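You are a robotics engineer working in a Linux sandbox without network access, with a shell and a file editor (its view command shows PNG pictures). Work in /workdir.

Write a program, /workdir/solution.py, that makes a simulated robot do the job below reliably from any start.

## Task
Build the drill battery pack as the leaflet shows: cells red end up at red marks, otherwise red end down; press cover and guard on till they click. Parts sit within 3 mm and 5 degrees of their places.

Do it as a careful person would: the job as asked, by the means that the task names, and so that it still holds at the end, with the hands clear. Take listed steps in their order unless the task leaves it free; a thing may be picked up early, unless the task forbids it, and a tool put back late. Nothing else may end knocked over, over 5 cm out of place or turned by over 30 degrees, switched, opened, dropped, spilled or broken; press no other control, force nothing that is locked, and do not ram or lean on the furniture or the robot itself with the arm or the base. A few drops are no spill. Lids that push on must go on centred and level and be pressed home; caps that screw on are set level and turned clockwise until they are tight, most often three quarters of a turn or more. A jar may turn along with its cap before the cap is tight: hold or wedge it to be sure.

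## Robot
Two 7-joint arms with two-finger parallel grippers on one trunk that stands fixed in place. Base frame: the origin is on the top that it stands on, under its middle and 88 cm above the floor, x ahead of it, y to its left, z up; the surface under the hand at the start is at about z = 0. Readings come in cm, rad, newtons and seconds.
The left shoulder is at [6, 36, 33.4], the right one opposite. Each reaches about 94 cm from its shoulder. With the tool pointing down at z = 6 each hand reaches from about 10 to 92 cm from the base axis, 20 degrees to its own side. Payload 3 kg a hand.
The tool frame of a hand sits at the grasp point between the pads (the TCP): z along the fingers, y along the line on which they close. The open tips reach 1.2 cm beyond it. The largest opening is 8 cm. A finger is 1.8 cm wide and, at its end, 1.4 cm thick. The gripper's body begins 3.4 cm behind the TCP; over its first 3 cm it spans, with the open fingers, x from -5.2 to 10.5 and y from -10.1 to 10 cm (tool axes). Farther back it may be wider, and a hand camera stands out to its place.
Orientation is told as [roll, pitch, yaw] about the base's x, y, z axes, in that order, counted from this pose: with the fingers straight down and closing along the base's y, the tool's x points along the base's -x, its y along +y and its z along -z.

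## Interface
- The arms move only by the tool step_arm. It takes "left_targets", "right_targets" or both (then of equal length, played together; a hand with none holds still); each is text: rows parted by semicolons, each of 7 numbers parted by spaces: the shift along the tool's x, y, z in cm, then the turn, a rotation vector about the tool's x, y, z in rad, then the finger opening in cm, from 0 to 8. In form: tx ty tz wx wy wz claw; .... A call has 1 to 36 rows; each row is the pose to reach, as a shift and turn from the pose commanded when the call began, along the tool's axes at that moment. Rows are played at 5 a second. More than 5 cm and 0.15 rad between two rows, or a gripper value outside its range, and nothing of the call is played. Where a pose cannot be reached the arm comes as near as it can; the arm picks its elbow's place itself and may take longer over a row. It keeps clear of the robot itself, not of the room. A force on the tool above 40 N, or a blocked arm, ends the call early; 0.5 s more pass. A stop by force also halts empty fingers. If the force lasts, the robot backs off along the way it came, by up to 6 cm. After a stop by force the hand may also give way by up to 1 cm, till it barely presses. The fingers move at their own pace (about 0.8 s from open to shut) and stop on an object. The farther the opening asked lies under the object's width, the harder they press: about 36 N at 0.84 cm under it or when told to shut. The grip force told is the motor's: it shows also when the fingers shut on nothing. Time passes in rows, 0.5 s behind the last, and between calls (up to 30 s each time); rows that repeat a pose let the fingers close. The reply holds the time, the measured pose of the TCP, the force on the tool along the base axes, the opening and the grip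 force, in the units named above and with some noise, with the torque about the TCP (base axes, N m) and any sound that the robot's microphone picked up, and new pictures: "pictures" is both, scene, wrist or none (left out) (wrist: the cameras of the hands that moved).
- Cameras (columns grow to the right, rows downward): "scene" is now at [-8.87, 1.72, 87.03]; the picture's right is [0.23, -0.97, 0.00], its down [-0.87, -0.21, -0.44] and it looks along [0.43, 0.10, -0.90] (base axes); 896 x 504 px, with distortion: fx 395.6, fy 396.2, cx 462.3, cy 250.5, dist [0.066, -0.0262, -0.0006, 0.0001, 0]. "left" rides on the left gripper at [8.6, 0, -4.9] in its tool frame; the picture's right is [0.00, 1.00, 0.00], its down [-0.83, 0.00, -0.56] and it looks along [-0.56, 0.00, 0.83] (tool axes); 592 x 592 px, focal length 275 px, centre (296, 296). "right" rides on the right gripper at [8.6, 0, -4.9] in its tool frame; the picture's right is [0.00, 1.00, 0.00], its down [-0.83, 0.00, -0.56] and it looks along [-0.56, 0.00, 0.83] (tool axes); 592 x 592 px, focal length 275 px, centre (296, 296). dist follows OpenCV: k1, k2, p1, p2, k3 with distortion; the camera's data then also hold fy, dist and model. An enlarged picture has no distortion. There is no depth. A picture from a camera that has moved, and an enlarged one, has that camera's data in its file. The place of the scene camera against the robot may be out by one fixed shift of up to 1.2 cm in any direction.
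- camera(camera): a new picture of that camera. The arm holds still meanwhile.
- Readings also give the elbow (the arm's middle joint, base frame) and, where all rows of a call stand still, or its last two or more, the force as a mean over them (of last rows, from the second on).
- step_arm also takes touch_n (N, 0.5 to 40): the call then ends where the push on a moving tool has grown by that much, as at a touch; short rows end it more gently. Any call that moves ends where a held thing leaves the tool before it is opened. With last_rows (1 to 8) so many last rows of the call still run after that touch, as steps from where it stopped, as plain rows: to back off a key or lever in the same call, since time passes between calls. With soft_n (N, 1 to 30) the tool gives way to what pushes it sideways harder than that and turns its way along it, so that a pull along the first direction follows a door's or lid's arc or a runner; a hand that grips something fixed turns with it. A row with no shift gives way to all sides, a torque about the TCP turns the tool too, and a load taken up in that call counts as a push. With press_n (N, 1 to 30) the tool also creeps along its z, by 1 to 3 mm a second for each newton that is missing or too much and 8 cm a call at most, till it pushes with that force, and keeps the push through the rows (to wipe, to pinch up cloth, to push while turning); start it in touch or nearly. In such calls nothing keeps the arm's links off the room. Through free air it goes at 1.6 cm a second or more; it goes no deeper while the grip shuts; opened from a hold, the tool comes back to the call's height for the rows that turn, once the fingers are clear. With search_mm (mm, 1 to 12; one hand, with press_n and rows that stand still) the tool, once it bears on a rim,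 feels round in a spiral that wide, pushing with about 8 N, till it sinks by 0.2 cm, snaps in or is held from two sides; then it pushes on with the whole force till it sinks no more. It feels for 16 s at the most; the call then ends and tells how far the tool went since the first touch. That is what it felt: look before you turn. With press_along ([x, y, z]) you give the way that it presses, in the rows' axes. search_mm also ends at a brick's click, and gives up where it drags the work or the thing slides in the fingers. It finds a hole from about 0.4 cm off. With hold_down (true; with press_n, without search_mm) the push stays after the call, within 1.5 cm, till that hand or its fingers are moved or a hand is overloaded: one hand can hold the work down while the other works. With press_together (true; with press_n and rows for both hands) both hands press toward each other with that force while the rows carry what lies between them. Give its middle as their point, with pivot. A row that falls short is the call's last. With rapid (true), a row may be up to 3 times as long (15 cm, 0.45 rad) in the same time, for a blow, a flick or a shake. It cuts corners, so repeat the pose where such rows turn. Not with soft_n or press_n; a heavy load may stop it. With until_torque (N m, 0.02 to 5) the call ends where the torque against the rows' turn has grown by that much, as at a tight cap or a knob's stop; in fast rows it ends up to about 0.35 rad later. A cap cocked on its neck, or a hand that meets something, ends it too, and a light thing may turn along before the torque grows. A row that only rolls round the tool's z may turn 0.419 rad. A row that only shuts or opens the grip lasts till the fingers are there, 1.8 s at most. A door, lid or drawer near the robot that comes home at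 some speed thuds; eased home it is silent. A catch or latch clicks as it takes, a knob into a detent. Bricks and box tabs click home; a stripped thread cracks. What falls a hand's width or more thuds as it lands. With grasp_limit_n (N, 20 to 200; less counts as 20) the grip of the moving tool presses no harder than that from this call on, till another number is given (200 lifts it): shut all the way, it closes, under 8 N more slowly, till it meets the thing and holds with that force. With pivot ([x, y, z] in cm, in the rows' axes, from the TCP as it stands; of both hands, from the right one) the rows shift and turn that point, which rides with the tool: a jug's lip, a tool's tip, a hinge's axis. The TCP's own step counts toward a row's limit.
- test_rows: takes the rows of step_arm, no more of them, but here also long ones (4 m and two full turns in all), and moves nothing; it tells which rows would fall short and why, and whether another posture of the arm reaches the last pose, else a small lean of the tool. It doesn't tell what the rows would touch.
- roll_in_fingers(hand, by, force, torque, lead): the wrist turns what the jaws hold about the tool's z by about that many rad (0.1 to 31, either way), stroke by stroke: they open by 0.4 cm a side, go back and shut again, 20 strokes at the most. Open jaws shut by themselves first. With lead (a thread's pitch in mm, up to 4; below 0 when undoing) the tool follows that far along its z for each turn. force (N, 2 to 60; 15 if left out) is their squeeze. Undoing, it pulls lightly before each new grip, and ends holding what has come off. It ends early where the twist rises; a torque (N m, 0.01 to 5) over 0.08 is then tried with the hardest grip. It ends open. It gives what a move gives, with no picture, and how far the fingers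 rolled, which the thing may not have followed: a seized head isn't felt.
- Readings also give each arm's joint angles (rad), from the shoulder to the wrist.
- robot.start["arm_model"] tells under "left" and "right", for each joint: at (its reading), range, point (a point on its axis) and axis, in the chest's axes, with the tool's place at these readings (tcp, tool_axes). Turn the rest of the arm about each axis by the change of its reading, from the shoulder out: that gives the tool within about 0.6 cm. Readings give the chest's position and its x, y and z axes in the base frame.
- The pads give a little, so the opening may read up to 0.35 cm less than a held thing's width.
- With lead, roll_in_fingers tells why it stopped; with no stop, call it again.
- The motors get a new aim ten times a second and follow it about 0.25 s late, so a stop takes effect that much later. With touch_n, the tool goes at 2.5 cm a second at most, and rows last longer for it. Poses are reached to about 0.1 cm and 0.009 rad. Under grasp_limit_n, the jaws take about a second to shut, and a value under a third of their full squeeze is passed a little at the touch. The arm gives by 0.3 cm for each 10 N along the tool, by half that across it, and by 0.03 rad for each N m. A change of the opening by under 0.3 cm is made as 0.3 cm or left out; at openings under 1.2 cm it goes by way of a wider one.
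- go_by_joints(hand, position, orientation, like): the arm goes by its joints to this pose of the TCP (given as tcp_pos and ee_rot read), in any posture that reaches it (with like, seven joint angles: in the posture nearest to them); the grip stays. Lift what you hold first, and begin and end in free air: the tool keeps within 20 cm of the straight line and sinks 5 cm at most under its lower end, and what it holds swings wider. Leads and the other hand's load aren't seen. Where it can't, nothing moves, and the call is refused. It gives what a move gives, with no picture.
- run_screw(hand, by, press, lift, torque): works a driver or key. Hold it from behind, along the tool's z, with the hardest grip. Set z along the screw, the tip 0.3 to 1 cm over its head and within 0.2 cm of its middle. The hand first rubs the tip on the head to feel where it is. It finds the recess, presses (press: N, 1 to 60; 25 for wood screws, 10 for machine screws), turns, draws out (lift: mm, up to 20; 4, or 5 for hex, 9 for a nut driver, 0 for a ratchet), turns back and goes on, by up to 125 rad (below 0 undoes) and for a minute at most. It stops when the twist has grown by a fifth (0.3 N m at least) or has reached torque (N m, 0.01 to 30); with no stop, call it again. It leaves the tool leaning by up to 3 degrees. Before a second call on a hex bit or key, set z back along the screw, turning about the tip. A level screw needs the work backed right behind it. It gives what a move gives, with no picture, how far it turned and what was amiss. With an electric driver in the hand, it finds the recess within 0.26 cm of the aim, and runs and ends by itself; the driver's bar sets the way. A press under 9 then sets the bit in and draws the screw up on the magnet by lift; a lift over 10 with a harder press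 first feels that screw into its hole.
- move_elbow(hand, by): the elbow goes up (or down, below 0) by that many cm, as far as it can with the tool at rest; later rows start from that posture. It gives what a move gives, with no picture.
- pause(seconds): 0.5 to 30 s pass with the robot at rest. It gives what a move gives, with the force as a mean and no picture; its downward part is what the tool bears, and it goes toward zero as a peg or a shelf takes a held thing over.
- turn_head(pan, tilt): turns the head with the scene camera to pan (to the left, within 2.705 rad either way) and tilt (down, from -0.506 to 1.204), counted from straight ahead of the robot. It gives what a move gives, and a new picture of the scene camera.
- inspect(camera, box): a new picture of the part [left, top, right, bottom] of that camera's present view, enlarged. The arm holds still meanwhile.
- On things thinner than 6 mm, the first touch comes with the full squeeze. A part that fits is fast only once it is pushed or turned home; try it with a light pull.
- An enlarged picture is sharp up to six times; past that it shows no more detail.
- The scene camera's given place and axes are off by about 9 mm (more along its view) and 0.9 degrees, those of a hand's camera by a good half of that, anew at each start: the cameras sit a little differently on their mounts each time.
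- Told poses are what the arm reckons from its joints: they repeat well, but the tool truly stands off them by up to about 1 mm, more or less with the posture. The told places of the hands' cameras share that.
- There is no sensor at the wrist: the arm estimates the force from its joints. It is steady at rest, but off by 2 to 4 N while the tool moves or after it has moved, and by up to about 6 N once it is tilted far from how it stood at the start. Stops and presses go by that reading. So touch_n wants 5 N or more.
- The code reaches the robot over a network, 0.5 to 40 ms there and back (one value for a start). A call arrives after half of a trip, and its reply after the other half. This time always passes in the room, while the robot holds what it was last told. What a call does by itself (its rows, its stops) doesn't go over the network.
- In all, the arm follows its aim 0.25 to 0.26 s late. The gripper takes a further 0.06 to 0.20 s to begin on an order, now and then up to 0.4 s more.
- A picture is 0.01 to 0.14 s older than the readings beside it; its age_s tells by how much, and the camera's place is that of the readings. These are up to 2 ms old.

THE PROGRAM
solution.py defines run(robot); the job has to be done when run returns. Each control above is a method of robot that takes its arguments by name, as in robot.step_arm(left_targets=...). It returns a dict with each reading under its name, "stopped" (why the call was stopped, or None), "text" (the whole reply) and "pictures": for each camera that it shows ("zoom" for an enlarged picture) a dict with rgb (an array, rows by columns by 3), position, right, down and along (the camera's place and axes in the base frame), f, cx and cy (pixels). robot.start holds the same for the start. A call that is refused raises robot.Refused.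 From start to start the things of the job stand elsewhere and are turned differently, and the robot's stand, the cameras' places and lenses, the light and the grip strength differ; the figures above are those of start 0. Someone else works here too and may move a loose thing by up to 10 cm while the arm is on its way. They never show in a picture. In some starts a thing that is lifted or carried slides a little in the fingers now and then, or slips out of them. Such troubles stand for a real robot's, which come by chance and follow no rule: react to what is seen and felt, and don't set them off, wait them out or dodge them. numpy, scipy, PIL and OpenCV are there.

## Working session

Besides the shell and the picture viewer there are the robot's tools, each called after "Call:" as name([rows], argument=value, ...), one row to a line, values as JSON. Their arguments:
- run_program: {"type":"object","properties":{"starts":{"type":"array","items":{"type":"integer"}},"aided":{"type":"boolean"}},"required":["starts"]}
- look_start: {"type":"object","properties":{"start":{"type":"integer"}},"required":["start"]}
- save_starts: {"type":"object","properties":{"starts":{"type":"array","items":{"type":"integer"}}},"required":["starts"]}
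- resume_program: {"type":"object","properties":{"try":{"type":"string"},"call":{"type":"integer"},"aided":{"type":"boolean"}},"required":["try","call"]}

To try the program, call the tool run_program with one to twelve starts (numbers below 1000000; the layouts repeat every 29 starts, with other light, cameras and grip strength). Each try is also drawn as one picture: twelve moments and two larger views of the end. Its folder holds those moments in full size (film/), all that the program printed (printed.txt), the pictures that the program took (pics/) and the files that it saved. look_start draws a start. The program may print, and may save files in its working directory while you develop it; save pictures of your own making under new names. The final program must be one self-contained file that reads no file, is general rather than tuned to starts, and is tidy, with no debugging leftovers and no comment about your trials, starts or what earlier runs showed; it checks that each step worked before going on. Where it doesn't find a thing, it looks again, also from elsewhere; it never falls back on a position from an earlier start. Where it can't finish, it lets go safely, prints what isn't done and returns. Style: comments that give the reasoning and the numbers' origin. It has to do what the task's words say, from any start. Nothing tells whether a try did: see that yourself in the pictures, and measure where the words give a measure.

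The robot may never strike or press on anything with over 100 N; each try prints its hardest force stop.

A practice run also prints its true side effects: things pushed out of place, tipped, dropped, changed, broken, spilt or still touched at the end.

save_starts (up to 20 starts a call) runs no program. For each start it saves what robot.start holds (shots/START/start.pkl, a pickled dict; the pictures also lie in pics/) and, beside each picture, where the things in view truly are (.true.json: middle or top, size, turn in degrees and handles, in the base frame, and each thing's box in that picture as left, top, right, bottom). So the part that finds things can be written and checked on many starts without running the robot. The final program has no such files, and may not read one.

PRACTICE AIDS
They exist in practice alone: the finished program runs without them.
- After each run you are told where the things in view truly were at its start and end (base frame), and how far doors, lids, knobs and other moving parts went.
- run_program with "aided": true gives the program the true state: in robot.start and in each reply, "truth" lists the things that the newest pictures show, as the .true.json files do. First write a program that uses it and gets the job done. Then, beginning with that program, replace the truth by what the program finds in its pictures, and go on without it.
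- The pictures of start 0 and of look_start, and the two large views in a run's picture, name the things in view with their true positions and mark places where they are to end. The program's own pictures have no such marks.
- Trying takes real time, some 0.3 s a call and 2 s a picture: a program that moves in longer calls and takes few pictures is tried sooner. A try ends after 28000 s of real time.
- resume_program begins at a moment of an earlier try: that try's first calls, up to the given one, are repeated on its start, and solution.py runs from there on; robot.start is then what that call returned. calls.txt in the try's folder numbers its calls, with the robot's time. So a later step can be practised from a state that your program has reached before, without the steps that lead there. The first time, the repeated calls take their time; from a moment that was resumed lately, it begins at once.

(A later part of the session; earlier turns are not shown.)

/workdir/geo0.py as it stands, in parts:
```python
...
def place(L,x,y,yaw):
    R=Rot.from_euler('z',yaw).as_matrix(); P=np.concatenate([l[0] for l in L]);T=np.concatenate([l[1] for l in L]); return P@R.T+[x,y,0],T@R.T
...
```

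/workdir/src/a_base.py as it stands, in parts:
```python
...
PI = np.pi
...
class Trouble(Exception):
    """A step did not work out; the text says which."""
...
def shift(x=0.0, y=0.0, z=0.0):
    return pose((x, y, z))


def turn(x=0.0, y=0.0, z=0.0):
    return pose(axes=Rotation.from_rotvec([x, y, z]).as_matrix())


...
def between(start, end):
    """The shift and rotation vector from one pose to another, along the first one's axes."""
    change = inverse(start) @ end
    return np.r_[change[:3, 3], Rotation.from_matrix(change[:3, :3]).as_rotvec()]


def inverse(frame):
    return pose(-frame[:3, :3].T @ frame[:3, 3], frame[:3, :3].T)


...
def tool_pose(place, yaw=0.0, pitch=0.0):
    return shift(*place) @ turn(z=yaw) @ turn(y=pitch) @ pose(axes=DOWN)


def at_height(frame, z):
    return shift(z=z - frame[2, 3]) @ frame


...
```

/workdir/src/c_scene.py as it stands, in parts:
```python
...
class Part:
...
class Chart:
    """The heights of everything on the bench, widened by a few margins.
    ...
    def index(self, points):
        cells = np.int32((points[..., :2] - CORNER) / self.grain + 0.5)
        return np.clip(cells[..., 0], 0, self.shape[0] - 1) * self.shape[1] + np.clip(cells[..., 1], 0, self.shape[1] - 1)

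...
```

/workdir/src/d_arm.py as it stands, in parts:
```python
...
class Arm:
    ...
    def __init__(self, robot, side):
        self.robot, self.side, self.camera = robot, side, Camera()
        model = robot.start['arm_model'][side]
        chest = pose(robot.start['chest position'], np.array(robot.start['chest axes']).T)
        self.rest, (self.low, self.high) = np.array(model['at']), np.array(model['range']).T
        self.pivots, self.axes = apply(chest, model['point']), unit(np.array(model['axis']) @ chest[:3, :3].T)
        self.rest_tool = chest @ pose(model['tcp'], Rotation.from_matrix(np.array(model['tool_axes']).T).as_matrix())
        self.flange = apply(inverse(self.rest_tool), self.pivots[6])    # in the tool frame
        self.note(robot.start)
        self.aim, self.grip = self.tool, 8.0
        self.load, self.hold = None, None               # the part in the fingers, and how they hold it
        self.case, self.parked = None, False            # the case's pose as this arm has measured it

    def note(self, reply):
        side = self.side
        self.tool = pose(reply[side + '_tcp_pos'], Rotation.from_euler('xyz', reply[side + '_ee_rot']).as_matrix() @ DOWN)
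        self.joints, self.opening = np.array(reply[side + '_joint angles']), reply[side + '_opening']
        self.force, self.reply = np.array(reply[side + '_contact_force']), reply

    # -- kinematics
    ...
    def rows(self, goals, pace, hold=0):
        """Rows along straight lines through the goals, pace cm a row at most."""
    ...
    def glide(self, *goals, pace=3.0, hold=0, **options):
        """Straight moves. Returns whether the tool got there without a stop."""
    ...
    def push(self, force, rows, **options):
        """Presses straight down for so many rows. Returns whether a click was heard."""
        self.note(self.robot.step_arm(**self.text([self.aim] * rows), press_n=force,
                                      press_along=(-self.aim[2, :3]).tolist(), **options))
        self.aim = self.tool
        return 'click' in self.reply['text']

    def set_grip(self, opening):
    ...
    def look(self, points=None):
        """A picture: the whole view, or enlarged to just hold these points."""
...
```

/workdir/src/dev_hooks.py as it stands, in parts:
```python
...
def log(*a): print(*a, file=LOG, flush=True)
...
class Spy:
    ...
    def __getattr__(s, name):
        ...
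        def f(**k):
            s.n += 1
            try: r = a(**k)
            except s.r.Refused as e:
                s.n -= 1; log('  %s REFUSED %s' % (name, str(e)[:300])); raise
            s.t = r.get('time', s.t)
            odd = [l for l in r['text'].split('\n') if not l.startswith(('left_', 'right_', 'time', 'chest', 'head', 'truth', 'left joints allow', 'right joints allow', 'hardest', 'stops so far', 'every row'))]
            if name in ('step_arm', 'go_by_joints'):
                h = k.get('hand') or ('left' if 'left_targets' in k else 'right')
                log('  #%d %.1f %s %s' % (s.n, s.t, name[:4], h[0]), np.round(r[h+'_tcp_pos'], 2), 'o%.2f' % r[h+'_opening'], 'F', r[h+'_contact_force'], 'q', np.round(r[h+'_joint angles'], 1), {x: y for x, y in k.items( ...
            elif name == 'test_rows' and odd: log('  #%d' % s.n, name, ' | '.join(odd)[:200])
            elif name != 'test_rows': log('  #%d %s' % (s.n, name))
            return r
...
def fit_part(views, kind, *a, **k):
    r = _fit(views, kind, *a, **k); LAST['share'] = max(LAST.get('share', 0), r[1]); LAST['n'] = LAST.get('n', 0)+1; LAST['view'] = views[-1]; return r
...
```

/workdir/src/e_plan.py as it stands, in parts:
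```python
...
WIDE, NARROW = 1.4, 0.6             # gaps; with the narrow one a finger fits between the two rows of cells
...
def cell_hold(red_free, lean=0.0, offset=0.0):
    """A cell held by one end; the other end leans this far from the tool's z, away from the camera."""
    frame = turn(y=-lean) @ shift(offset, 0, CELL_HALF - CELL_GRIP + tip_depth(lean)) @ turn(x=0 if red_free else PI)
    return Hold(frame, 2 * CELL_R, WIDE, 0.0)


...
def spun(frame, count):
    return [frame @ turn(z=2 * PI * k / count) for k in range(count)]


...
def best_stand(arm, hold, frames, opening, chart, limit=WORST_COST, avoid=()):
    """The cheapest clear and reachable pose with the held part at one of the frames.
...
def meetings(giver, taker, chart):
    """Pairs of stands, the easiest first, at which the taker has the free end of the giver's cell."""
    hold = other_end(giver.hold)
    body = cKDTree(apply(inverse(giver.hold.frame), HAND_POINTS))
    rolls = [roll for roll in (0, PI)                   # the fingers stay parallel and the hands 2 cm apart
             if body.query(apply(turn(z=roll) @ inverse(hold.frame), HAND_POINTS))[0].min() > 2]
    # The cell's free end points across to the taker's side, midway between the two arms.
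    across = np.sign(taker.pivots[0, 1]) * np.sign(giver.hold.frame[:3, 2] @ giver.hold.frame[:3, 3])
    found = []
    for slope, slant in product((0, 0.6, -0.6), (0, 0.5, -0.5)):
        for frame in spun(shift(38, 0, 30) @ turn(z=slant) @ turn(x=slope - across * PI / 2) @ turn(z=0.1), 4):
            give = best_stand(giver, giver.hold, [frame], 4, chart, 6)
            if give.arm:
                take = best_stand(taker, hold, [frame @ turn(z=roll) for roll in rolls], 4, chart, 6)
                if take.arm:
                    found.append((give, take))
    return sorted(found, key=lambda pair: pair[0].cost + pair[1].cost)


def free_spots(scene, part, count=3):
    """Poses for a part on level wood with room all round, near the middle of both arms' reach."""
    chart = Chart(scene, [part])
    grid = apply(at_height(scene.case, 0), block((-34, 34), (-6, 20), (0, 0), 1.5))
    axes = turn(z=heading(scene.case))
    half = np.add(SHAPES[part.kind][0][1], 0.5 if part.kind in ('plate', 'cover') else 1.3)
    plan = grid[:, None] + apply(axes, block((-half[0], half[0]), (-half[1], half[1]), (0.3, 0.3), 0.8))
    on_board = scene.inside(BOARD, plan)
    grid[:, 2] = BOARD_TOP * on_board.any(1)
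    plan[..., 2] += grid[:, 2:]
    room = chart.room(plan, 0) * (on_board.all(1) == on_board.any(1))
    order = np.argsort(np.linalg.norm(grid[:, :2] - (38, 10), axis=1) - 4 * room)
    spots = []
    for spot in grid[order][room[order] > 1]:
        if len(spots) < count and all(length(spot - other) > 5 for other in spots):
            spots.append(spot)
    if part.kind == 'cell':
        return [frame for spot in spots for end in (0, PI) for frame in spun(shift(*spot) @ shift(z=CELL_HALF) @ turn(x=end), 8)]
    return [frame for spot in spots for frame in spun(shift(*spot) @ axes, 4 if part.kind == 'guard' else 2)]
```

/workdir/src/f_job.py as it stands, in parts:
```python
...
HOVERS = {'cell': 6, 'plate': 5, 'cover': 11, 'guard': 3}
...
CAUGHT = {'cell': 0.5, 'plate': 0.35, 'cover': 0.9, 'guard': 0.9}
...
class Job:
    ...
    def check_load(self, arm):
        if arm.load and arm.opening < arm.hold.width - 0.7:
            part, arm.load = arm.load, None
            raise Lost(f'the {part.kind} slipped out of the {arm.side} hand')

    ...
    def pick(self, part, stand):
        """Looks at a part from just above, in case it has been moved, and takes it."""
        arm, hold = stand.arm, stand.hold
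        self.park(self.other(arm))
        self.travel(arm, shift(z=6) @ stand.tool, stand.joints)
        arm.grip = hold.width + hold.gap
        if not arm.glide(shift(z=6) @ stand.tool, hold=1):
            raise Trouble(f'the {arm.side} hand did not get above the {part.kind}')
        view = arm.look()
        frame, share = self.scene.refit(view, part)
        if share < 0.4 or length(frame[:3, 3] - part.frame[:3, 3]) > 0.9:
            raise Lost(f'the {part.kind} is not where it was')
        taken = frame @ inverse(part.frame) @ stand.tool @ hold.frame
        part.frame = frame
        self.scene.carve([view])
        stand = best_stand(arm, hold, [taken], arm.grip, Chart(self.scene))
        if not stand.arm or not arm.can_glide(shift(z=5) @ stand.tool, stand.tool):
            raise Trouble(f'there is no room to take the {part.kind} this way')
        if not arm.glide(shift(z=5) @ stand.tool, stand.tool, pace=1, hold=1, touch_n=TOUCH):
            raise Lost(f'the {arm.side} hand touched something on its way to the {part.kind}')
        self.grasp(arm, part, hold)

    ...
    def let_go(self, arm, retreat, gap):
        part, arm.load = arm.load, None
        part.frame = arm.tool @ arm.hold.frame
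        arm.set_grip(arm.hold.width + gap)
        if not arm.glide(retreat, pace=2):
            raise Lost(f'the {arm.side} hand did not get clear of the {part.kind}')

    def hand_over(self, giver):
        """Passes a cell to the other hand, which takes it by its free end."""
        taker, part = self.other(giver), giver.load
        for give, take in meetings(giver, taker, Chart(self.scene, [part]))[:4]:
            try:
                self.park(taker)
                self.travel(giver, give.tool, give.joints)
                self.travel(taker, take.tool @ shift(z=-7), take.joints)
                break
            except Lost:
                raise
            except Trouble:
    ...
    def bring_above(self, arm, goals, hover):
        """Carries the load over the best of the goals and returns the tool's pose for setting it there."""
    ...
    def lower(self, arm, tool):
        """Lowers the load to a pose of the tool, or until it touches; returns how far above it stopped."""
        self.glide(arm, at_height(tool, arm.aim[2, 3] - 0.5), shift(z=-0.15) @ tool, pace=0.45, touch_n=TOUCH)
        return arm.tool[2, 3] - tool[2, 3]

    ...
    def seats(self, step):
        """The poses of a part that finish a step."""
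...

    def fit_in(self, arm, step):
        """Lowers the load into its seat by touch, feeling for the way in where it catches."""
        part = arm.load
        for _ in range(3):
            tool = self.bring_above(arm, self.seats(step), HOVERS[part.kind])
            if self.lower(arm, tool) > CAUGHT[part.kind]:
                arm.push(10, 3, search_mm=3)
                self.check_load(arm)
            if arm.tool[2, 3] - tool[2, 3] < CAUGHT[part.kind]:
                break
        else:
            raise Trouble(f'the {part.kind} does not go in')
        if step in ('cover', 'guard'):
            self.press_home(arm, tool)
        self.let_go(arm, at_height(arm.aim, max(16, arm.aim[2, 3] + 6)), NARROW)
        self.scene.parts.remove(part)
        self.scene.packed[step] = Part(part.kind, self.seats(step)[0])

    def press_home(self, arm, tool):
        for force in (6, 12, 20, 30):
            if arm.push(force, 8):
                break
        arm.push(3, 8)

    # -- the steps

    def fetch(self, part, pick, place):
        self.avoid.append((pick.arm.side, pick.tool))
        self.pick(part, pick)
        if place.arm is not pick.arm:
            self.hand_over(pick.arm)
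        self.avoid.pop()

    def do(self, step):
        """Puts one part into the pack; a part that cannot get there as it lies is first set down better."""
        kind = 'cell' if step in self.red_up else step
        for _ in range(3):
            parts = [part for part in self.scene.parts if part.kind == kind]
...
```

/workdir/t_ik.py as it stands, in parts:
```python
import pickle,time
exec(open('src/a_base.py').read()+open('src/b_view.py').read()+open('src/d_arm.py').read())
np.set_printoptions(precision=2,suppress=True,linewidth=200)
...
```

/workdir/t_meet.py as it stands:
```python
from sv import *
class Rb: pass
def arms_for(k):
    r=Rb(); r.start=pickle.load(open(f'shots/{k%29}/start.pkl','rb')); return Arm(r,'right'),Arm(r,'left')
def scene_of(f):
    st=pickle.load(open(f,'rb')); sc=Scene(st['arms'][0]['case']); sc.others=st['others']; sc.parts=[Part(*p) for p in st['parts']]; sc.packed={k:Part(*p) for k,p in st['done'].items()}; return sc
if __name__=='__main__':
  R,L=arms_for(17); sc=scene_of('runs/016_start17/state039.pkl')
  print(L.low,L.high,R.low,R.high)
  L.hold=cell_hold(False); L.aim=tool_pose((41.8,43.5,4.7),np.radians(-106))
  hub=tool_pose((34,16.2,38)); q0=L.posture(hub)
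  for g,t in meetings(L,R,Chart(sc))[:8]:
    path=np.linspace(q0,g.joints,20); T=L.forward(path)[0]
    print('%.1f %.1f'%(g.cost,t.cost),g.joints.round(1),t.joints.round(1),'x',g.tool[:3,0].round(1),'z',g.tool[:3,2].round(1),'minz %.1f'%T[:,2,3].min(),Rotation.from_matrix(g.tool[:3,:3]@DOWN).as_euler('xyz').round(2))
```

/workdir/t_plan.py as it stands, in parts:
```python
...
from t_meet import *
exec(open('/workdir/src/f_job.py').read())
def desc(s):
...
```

```bash
cd /workdir && python - <<'E'
s=open('src/d_arm.py').read()
s=s.replace('''        self.case, self.parked = None, False            # the case's pose as this arm has measured it
''','''        self.case, self.parked = None, False            # the case's pose as this arm has measured it
''')
s=s.replace('''        self.note(robot.start)
''','''        self.clicks = 0                                 # how many the microphone has heard in this arm's moves
        self.note(robot.start)
''')
s=s.replace('''        self.force, self.reply = np.array(reply[side + '_contact_force']), reply
''','''        self.reply = reply
        self.clicks += any(line.startswith('heard') and ('snap' in line or 'click' in line) for line in reply['text'].split('\\n'))
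''')
s=s.replace('''"""Presses straight down for so many rows. Returns whether a click was heard."""''','''"""Presses straight down for so many rows."""''')
s=s.replace('''        self.aim = self.tool
        return 'click' in self.reply['text']
''','''        self.aim = self.tool
''')
open('src/d_arm.py','w').write(s)

s=open('src/e_plan.py').read()
old=s[s.index("    found = []\n    for slope, slant"):s.index("def free_spots")]
new='''    found = []
    for slope, slant, (x, z) in product((0, 0.5, -0.5), (0, 0.5, -0.5), ((38, 30), (34, 32))):
        if sum(give.cost + take.cost < 2.5 for give, take in found) > 3:
            break
        for frame in spun(shift(x, 0, z) @ turn(z=slant) @ turn(x=slope - across * PI / 2), 8):
            give = best_stand(giver, giver.hold, [frame], 4, chart, 5)
            if give.arm:
                take = best_stand(taker, hold, [frame @ turn(z=roll) for roll in rolls], 4, chart, 5)
                if take.arm:
                    found.append((give, take))
    return sorted(found, key=lambda pair: pair[0].cost + pair[1].cost)


'''
s=s.replace(old,new)
open('src/e_plan.py','w').write(s)

s=open('src/f_job.py').read()
old=s[s.index("    def fit_in(self"):s.index("    # -- the steps")]
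new='''    def fit_in(self, arm, step):
        """Lowers the load into its seat by touch, feeling for the way in where it catches."""
        part, clicks = arm.load, arm.clicks
        for _ in range(3):
            tool = self.bring_above(arm, self.seats(step), HOVERS[part.kind])
            if self.lower(arm, tool) > CAUGHT[part.kind]:
                arm.push(10, 3, search_mm=3)
                self.check_load(arm)
            if arm.tool[2, 3] - tool[2, 3] < CAUGHT[part.kind]:
                break
        else:
            raise Trouble(f'the {part.kind} does not go in')
        if step in ('cover', 'guard') and not self.press_home(arm, clicks):
            print(f'The {step} has not clicked.')
        self.let_go(arm, at_height(arm.aim, max(16, arm.aim[2, 3] + 6)), NARROW)
        if part.kind != 'cell':                         # the cells are looked at together
            self.confirm(arm, part)
        self.scene.parts.remove(part)
        self.scene.packed[step] = Part(part.kind, self.seats(step)[0])

    def press_home(self, arm, clicks):
        """Presses harder and harder until there is one more click than so many; returns whether there is."""
        for force in (12, 16, 20, 24, 27, 30, 30):
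            if arm.clicks == clicks:
                arm.push(force, 8)
        if arm.clicks == clicks:                        # 30 N is the most to be asked for; each further mm adds 3 N
            arm.glide(shift(z=-0.25) @ arm.aim, pace=0.05, hold=3)
        arm.push(3, 8)                                  # else the hand would spring down when it lets go
        return arm.clicks > clicks

    def confirm(self, arm, part):
        """Looks whether a part that has been let go sits at its place."""
        seat = arm.case @ inverse(self.scene.case) @ self.seats(part.kind)[0]
        frame, share = fit_part([arm.look()], part.kind, seat, [0.3, 0.3, 0.1, 0.03, 0.03, 0.05], (0.6, 0.3, 0.15, 0.1))
        log('  confirm %.2f' % share, between(seat, frame))

'''
s=s.replace(old,new)
s=s.replace("[part]))[:4]:","[part]))[:8]:").replace("if share < 0.4 or length","if share < 0.5 or length")
open('src/f_job.py','w').write(s)
s=open('src/dev_hooks.py').read()
s=s.replace("log('  %s REFUSED %s' % (name, str(e)[:300]))","log('  %s REFUSED %s' % (name, str(e)[:100]), k.get('hand'), np.round(k.get('position', 0), 1), np.round(k.get('orientation', 0), 2), np.round(k.get('like', 0), 1))")
open('src/dev_hooks.py','w').write(s)
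E
cat > tmp/x.py <<'E'
from t_meet import *
R,L=arms_for(16); sc=scene_of('runs/019_start16/state040.pkl')
for lean in (0,.45,.65,PI/2,PI/2-.42):
  L.hold=cell_hold(False,lean); L.aim=tool_pose((32,44,4.7),np.radians(-15),.45); t0=time.time()
  m=meetings(L,R,Chart(sc)); print(lean,len(m),time.time()-t0)
  for g,t in m[:4]:
    print('  %.1f %.1f'%(g.cost,t.cost),g.joints.round(1),t.joints.round(1),g.tool[:3,3].round(),'x',g.tool[:3,0].round(1),'z',g.tool[:3,2].round(1),'tz',t.tool[:3,2].round(1))
E
python tmp/x.py
```

```text
0 6 0.5721578598022461
  0.7 0.7 [ 0.2 -0.1  0.3  2.7  2.   1.4 -1. ] [ 0.2 -0.2  0.3  2.7  2.   1.4 -1. ] [38.  1. 30.] x [-1.  0. -0.] z [-0. -1. -0.] tz [0. 1. 0.]
  1.0 0.7 [ 0.7 -0.1 -0.3  2.7  2.   1.3 -0.3] [ 0.7 -0.1 -0.3  2.7  2.   1.3 -0.3] [38.  1. 30.] x [-0.7 -0.   0.7] z [ 0. -1. -0.] tz [0. 1. 0.]
  1.4 0.7 [ 0.3 -0.1  0.2  2.7  2.   1.4 -3.4] [ 0.7 -0.1 -0.3  2.7  2.   1.3 -0.3] [38.  1. 30.] x [ 0.7  0.  -0.7] z [-0. -1. -0.] tz [0. 1. 0.]
  1.7 0.7 [ 0.5 -0.1 -0.   2.7  2.   1.3 -1.8] [ 0.5 -0.1 -0.   2.7  2.   1.3 -1.8] [38.  1. 30.] x [-0.7  0.  -0.7] z [-0. -1. -0.] tz [0. 1. 0.]
0.45 17 0.7721278667449951
  1.0 0.7 [ 0.6 -0.4  0.1  2.7  2.3  0.7 -3.4] [ 0.7 -0.1 -0.3  2.7  2.   1.3 -0.3] [38.  2. 30.] x [ 0.6  0.4 -0.6] z [ 0.3 -0.9 -0.3] tz [0. 1. 0.]
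  0.7 1.2 [ 0.7 -0.3 -0.2  2.7  1.5  1.2 -1.5] [ 0.9 -0.3 -0.4  2.8  2.   1.2 -1.8] [34.  2. 32.] x [-0.6  0.4 -0.6] z [-0.3 -0.9 -0.3] tz [0. 1. 0.]
  1.1 0.8 [ 1.  -0.5 -0.2  2.8  2.1  0.6 -1.6] [-0.4 -0.   0.8  2.5  1.5  1.7 -1.7] [33.  1. 32.] x [-0.8  0.1 -0.6] z [ 0.2 -0.9 -0.3] tz [-0.5  0.9  0. ]
  0.8 1.3 [ 1.2 -0.5 -0.4  2.8  1.6  0.6 -2.2] [ 0.7 -0.3 -0.1  2.8  2.   1.2 -2.6] [34.  2. 32.] x [ 0.   0.4 -0.9] z [-0.  -0.9 -0.4] tz [0. 1. 0.]
0.65 6 0.26455044746398926
  0.4 1.3 [ 0.9 -0.5 -0.1  2.7  1.4  0.5 -1.9] [ 0.7 -0.3 -0.1  2.8  2.   1.2 -2.6] [34.  2. 32.] x [ 0.   0.6 -0.8] z [ 0.  -0.8 -0.6] tz [0. 1. 0.]
  0.6 1.2 [ 0.5 -0.2  0.   2.6  1.3  1.3 -1.4] [ 0.9 -0.3 -0.4  2.8  2.   1.2 -1.8] [34.  2. 32.] x [-0.6  0.6 -0.6] z [-0.4 -0.8 -0.4] tz [0. 1. 0.]
  1.2 0.7 [ 0.5 -0.4  0.3  2.7  2.4  0.4 -3.4] [ 0.7 -0.1 -0.3  2.7  2.   1.3 -0.3] [38.  2. 30.] x [ 0.6  0.6 -0.6] z [ 0.4 -0.8 -0.4] tz [0. 1. 0.]
  1.2 1.2 [ 0.6 -0.5  0.3  2.7  2.5  0.3 -3.3] [ 0.6 -0.3 -0.1  2.8  2.   1.2 -0.2] [34.  2. 32.] x [ 0.6  0.6 -0.6] z [ 0.4 -0.8 -0.4] tz [0. 1. 0.]
1.5707963267948966 0 1.0954983234405518
1.1507963267948966 8 0.2810380458831787
  0.1 0.7 [ 0.8 -0.3 -0.1  2.6  0.5  0.6 -1.2] [ 0.4 -0.1  0.1  2.7  2.   1.3  0.5] [38.  2. 30.] x [ 0.   0.9 -0.4] z [ 0.  -0.4 -0.9] tz [0. 1. 0.]
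  0.7 0.7 [ 0.8 -0.3 -0.1  2.6 -1.9  0.1  0.8] [ 0.7 -0.1 -0.3  2.7  2.   1.3 -0.3] [38.  2. 30.] x [ 0.3  0.9 -0.3] z [ 0.6 -0.4 -0.6] tz [0. 1. 0.]
  0.1 1.3 [ 0.9 -0.4 -0.1  2.6  0.4  0.7 -1. ] [ 0.7 -0.3 -0.1  2.8  2.   1.2 -2.6] [34.  2. 32.] x [ 0.   0.9 -0.4] z [ 0.  -0.4 -0.9] tz [0. 1. 0.]
  0.5 1.2 [ 0.4 -0.1  0.1  2.3  0.8  1.5 -1.1] [ 0.9 -0.3 -0.4  2.8  2.   1.2 -1.8] [34.  2. 32.] x [-0.3  0.9 -0.3] z [-0.6 -0.4 -0.6] tz [0. 1. 0.]
```

```bash
cd /workdir && ls -la . src && wc -l src/*.py && cat build.sh
```

```text
.:
total 188
drwxr-xr-x  8 agent agent  4096 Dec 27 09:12 .
drwxr-xr-x 22 root  root   4096 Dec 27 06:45 ..
-rw-r--r--  1 agent agent  2583 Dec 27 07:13 ba0.py
-rwxr-xr-x  1 agent agent   192 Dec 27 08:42 build.sh
-rw-r--r--  1 agent agent  3805 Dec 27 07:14 geo0.py
-rw-r--r--  1 agent agent  1446 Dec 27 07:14 geo1.py
-rw-r--r--  1 agent agent  1630 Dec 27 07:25 geo2.py
-rw-r--r--  1 agent agent  1190 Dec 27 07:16 ik0.py
-rw-r--r--  1 agent agent  1503 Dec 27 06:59 lib0.py
-rw-r--r--  1 agent agent   591 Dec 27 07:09 mont.py
drwxr-xr-x  2 agent agent  4096 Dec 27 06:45 pics
drwxr-xr-x 29 agent agent  4096 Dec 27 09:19 runs
drwxr-xr-x 31 agent agent  4096 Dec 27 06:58 shots
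-rw-r--r--  1 agent agent 82167 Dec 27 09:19 solution.py
drwxr-xr-x  2 agent agent  4096 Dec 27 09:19 src
drwxr-xr-x  3 agent agent  4096 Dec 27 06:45 start0
-rw-r--r--  1 agent agent  1251 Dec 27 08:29 sv.py
-rw-r--r--  1 agent agent  1424 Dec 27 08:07 t_cal.py
-rw-r--r--  1 agent agent   330 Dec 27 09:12 t_held.py
-rw-r--r--  1 agent agent  1271 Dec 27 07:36 t_ik.py
-rw-r--r--  1 agent agent   942 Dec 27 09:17 t_meet.py
-rw-r--r--  1 agent agent  2118 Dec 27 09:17 t_plan.py
-rw-r--r--  1 agent agent  1476 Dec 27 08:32 t_scene.py
drwxr-xr-x  2 agent agent  4096 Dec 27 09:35 tmp
-rw-r--r--  1 agent agent   267 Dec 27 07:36 truth.py

src:
total 132
drwxr-xr-x 2 agent agent  4096 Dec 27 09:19 .
drwxr-xr-x 8 agent agent  4096 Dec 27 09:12 ..
-rw-r--r-- 1 agent agent  4573 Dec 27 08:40 a_base.py
-rw-r--r-- 1 agent agent 17937 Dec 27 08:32 b_view.py
-rw-r--r-- 1 agent agent 13392 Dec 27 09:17 c_scene.py
-rw-r--r-- 1 agent agent 10368 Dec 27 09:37 d_arm.py
-rw-r--r-- 1 agent agent  1177 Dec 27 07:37 dev_common.py
-rw-r--r-- 1 agent agent  5920 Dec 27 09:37 dev_hooks.py
-rw-r--r-- 1 agent agent  1959 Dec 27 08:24 dev_survey.py
-rw-r--r-- 1 agent agent  2497 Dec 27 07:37 dev_x1.py
-rw-r--r-- 1 agent agent  4609 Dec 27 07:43 dev_x2.py
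-rw-r--r-- 1 agent agent  1565 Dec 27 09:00 dev_x3.py
-rw-r--r-- 1 agent agent  8893 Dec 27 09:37 e_plan.py
-rw-r--r-- 1 agent agent 22423 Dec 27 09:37 f_job.py
  123 src/a_base.py
  341 src/b_view.py
  243 src/c_scene.py
  187 src/d_arm.py
   21 src/dev_common.py
   85 src/dev_hooks.py
   33 src/dev_survey.py
   44 src/dev_x1.py
   68 src/dev_x2.py
   31 src/dev_x3.py
  169 src/e_plan.py
  434 src/f_job.py
 1779 total
#!/bin/bash
# build.sh [dev files...] ; no argument = final
cd /workdir; cat src/[a-f]_*.py "$@" > solution.py; python -c "import ast;ast.parse(open('solution.py').read())"; wc -l solution.py
```

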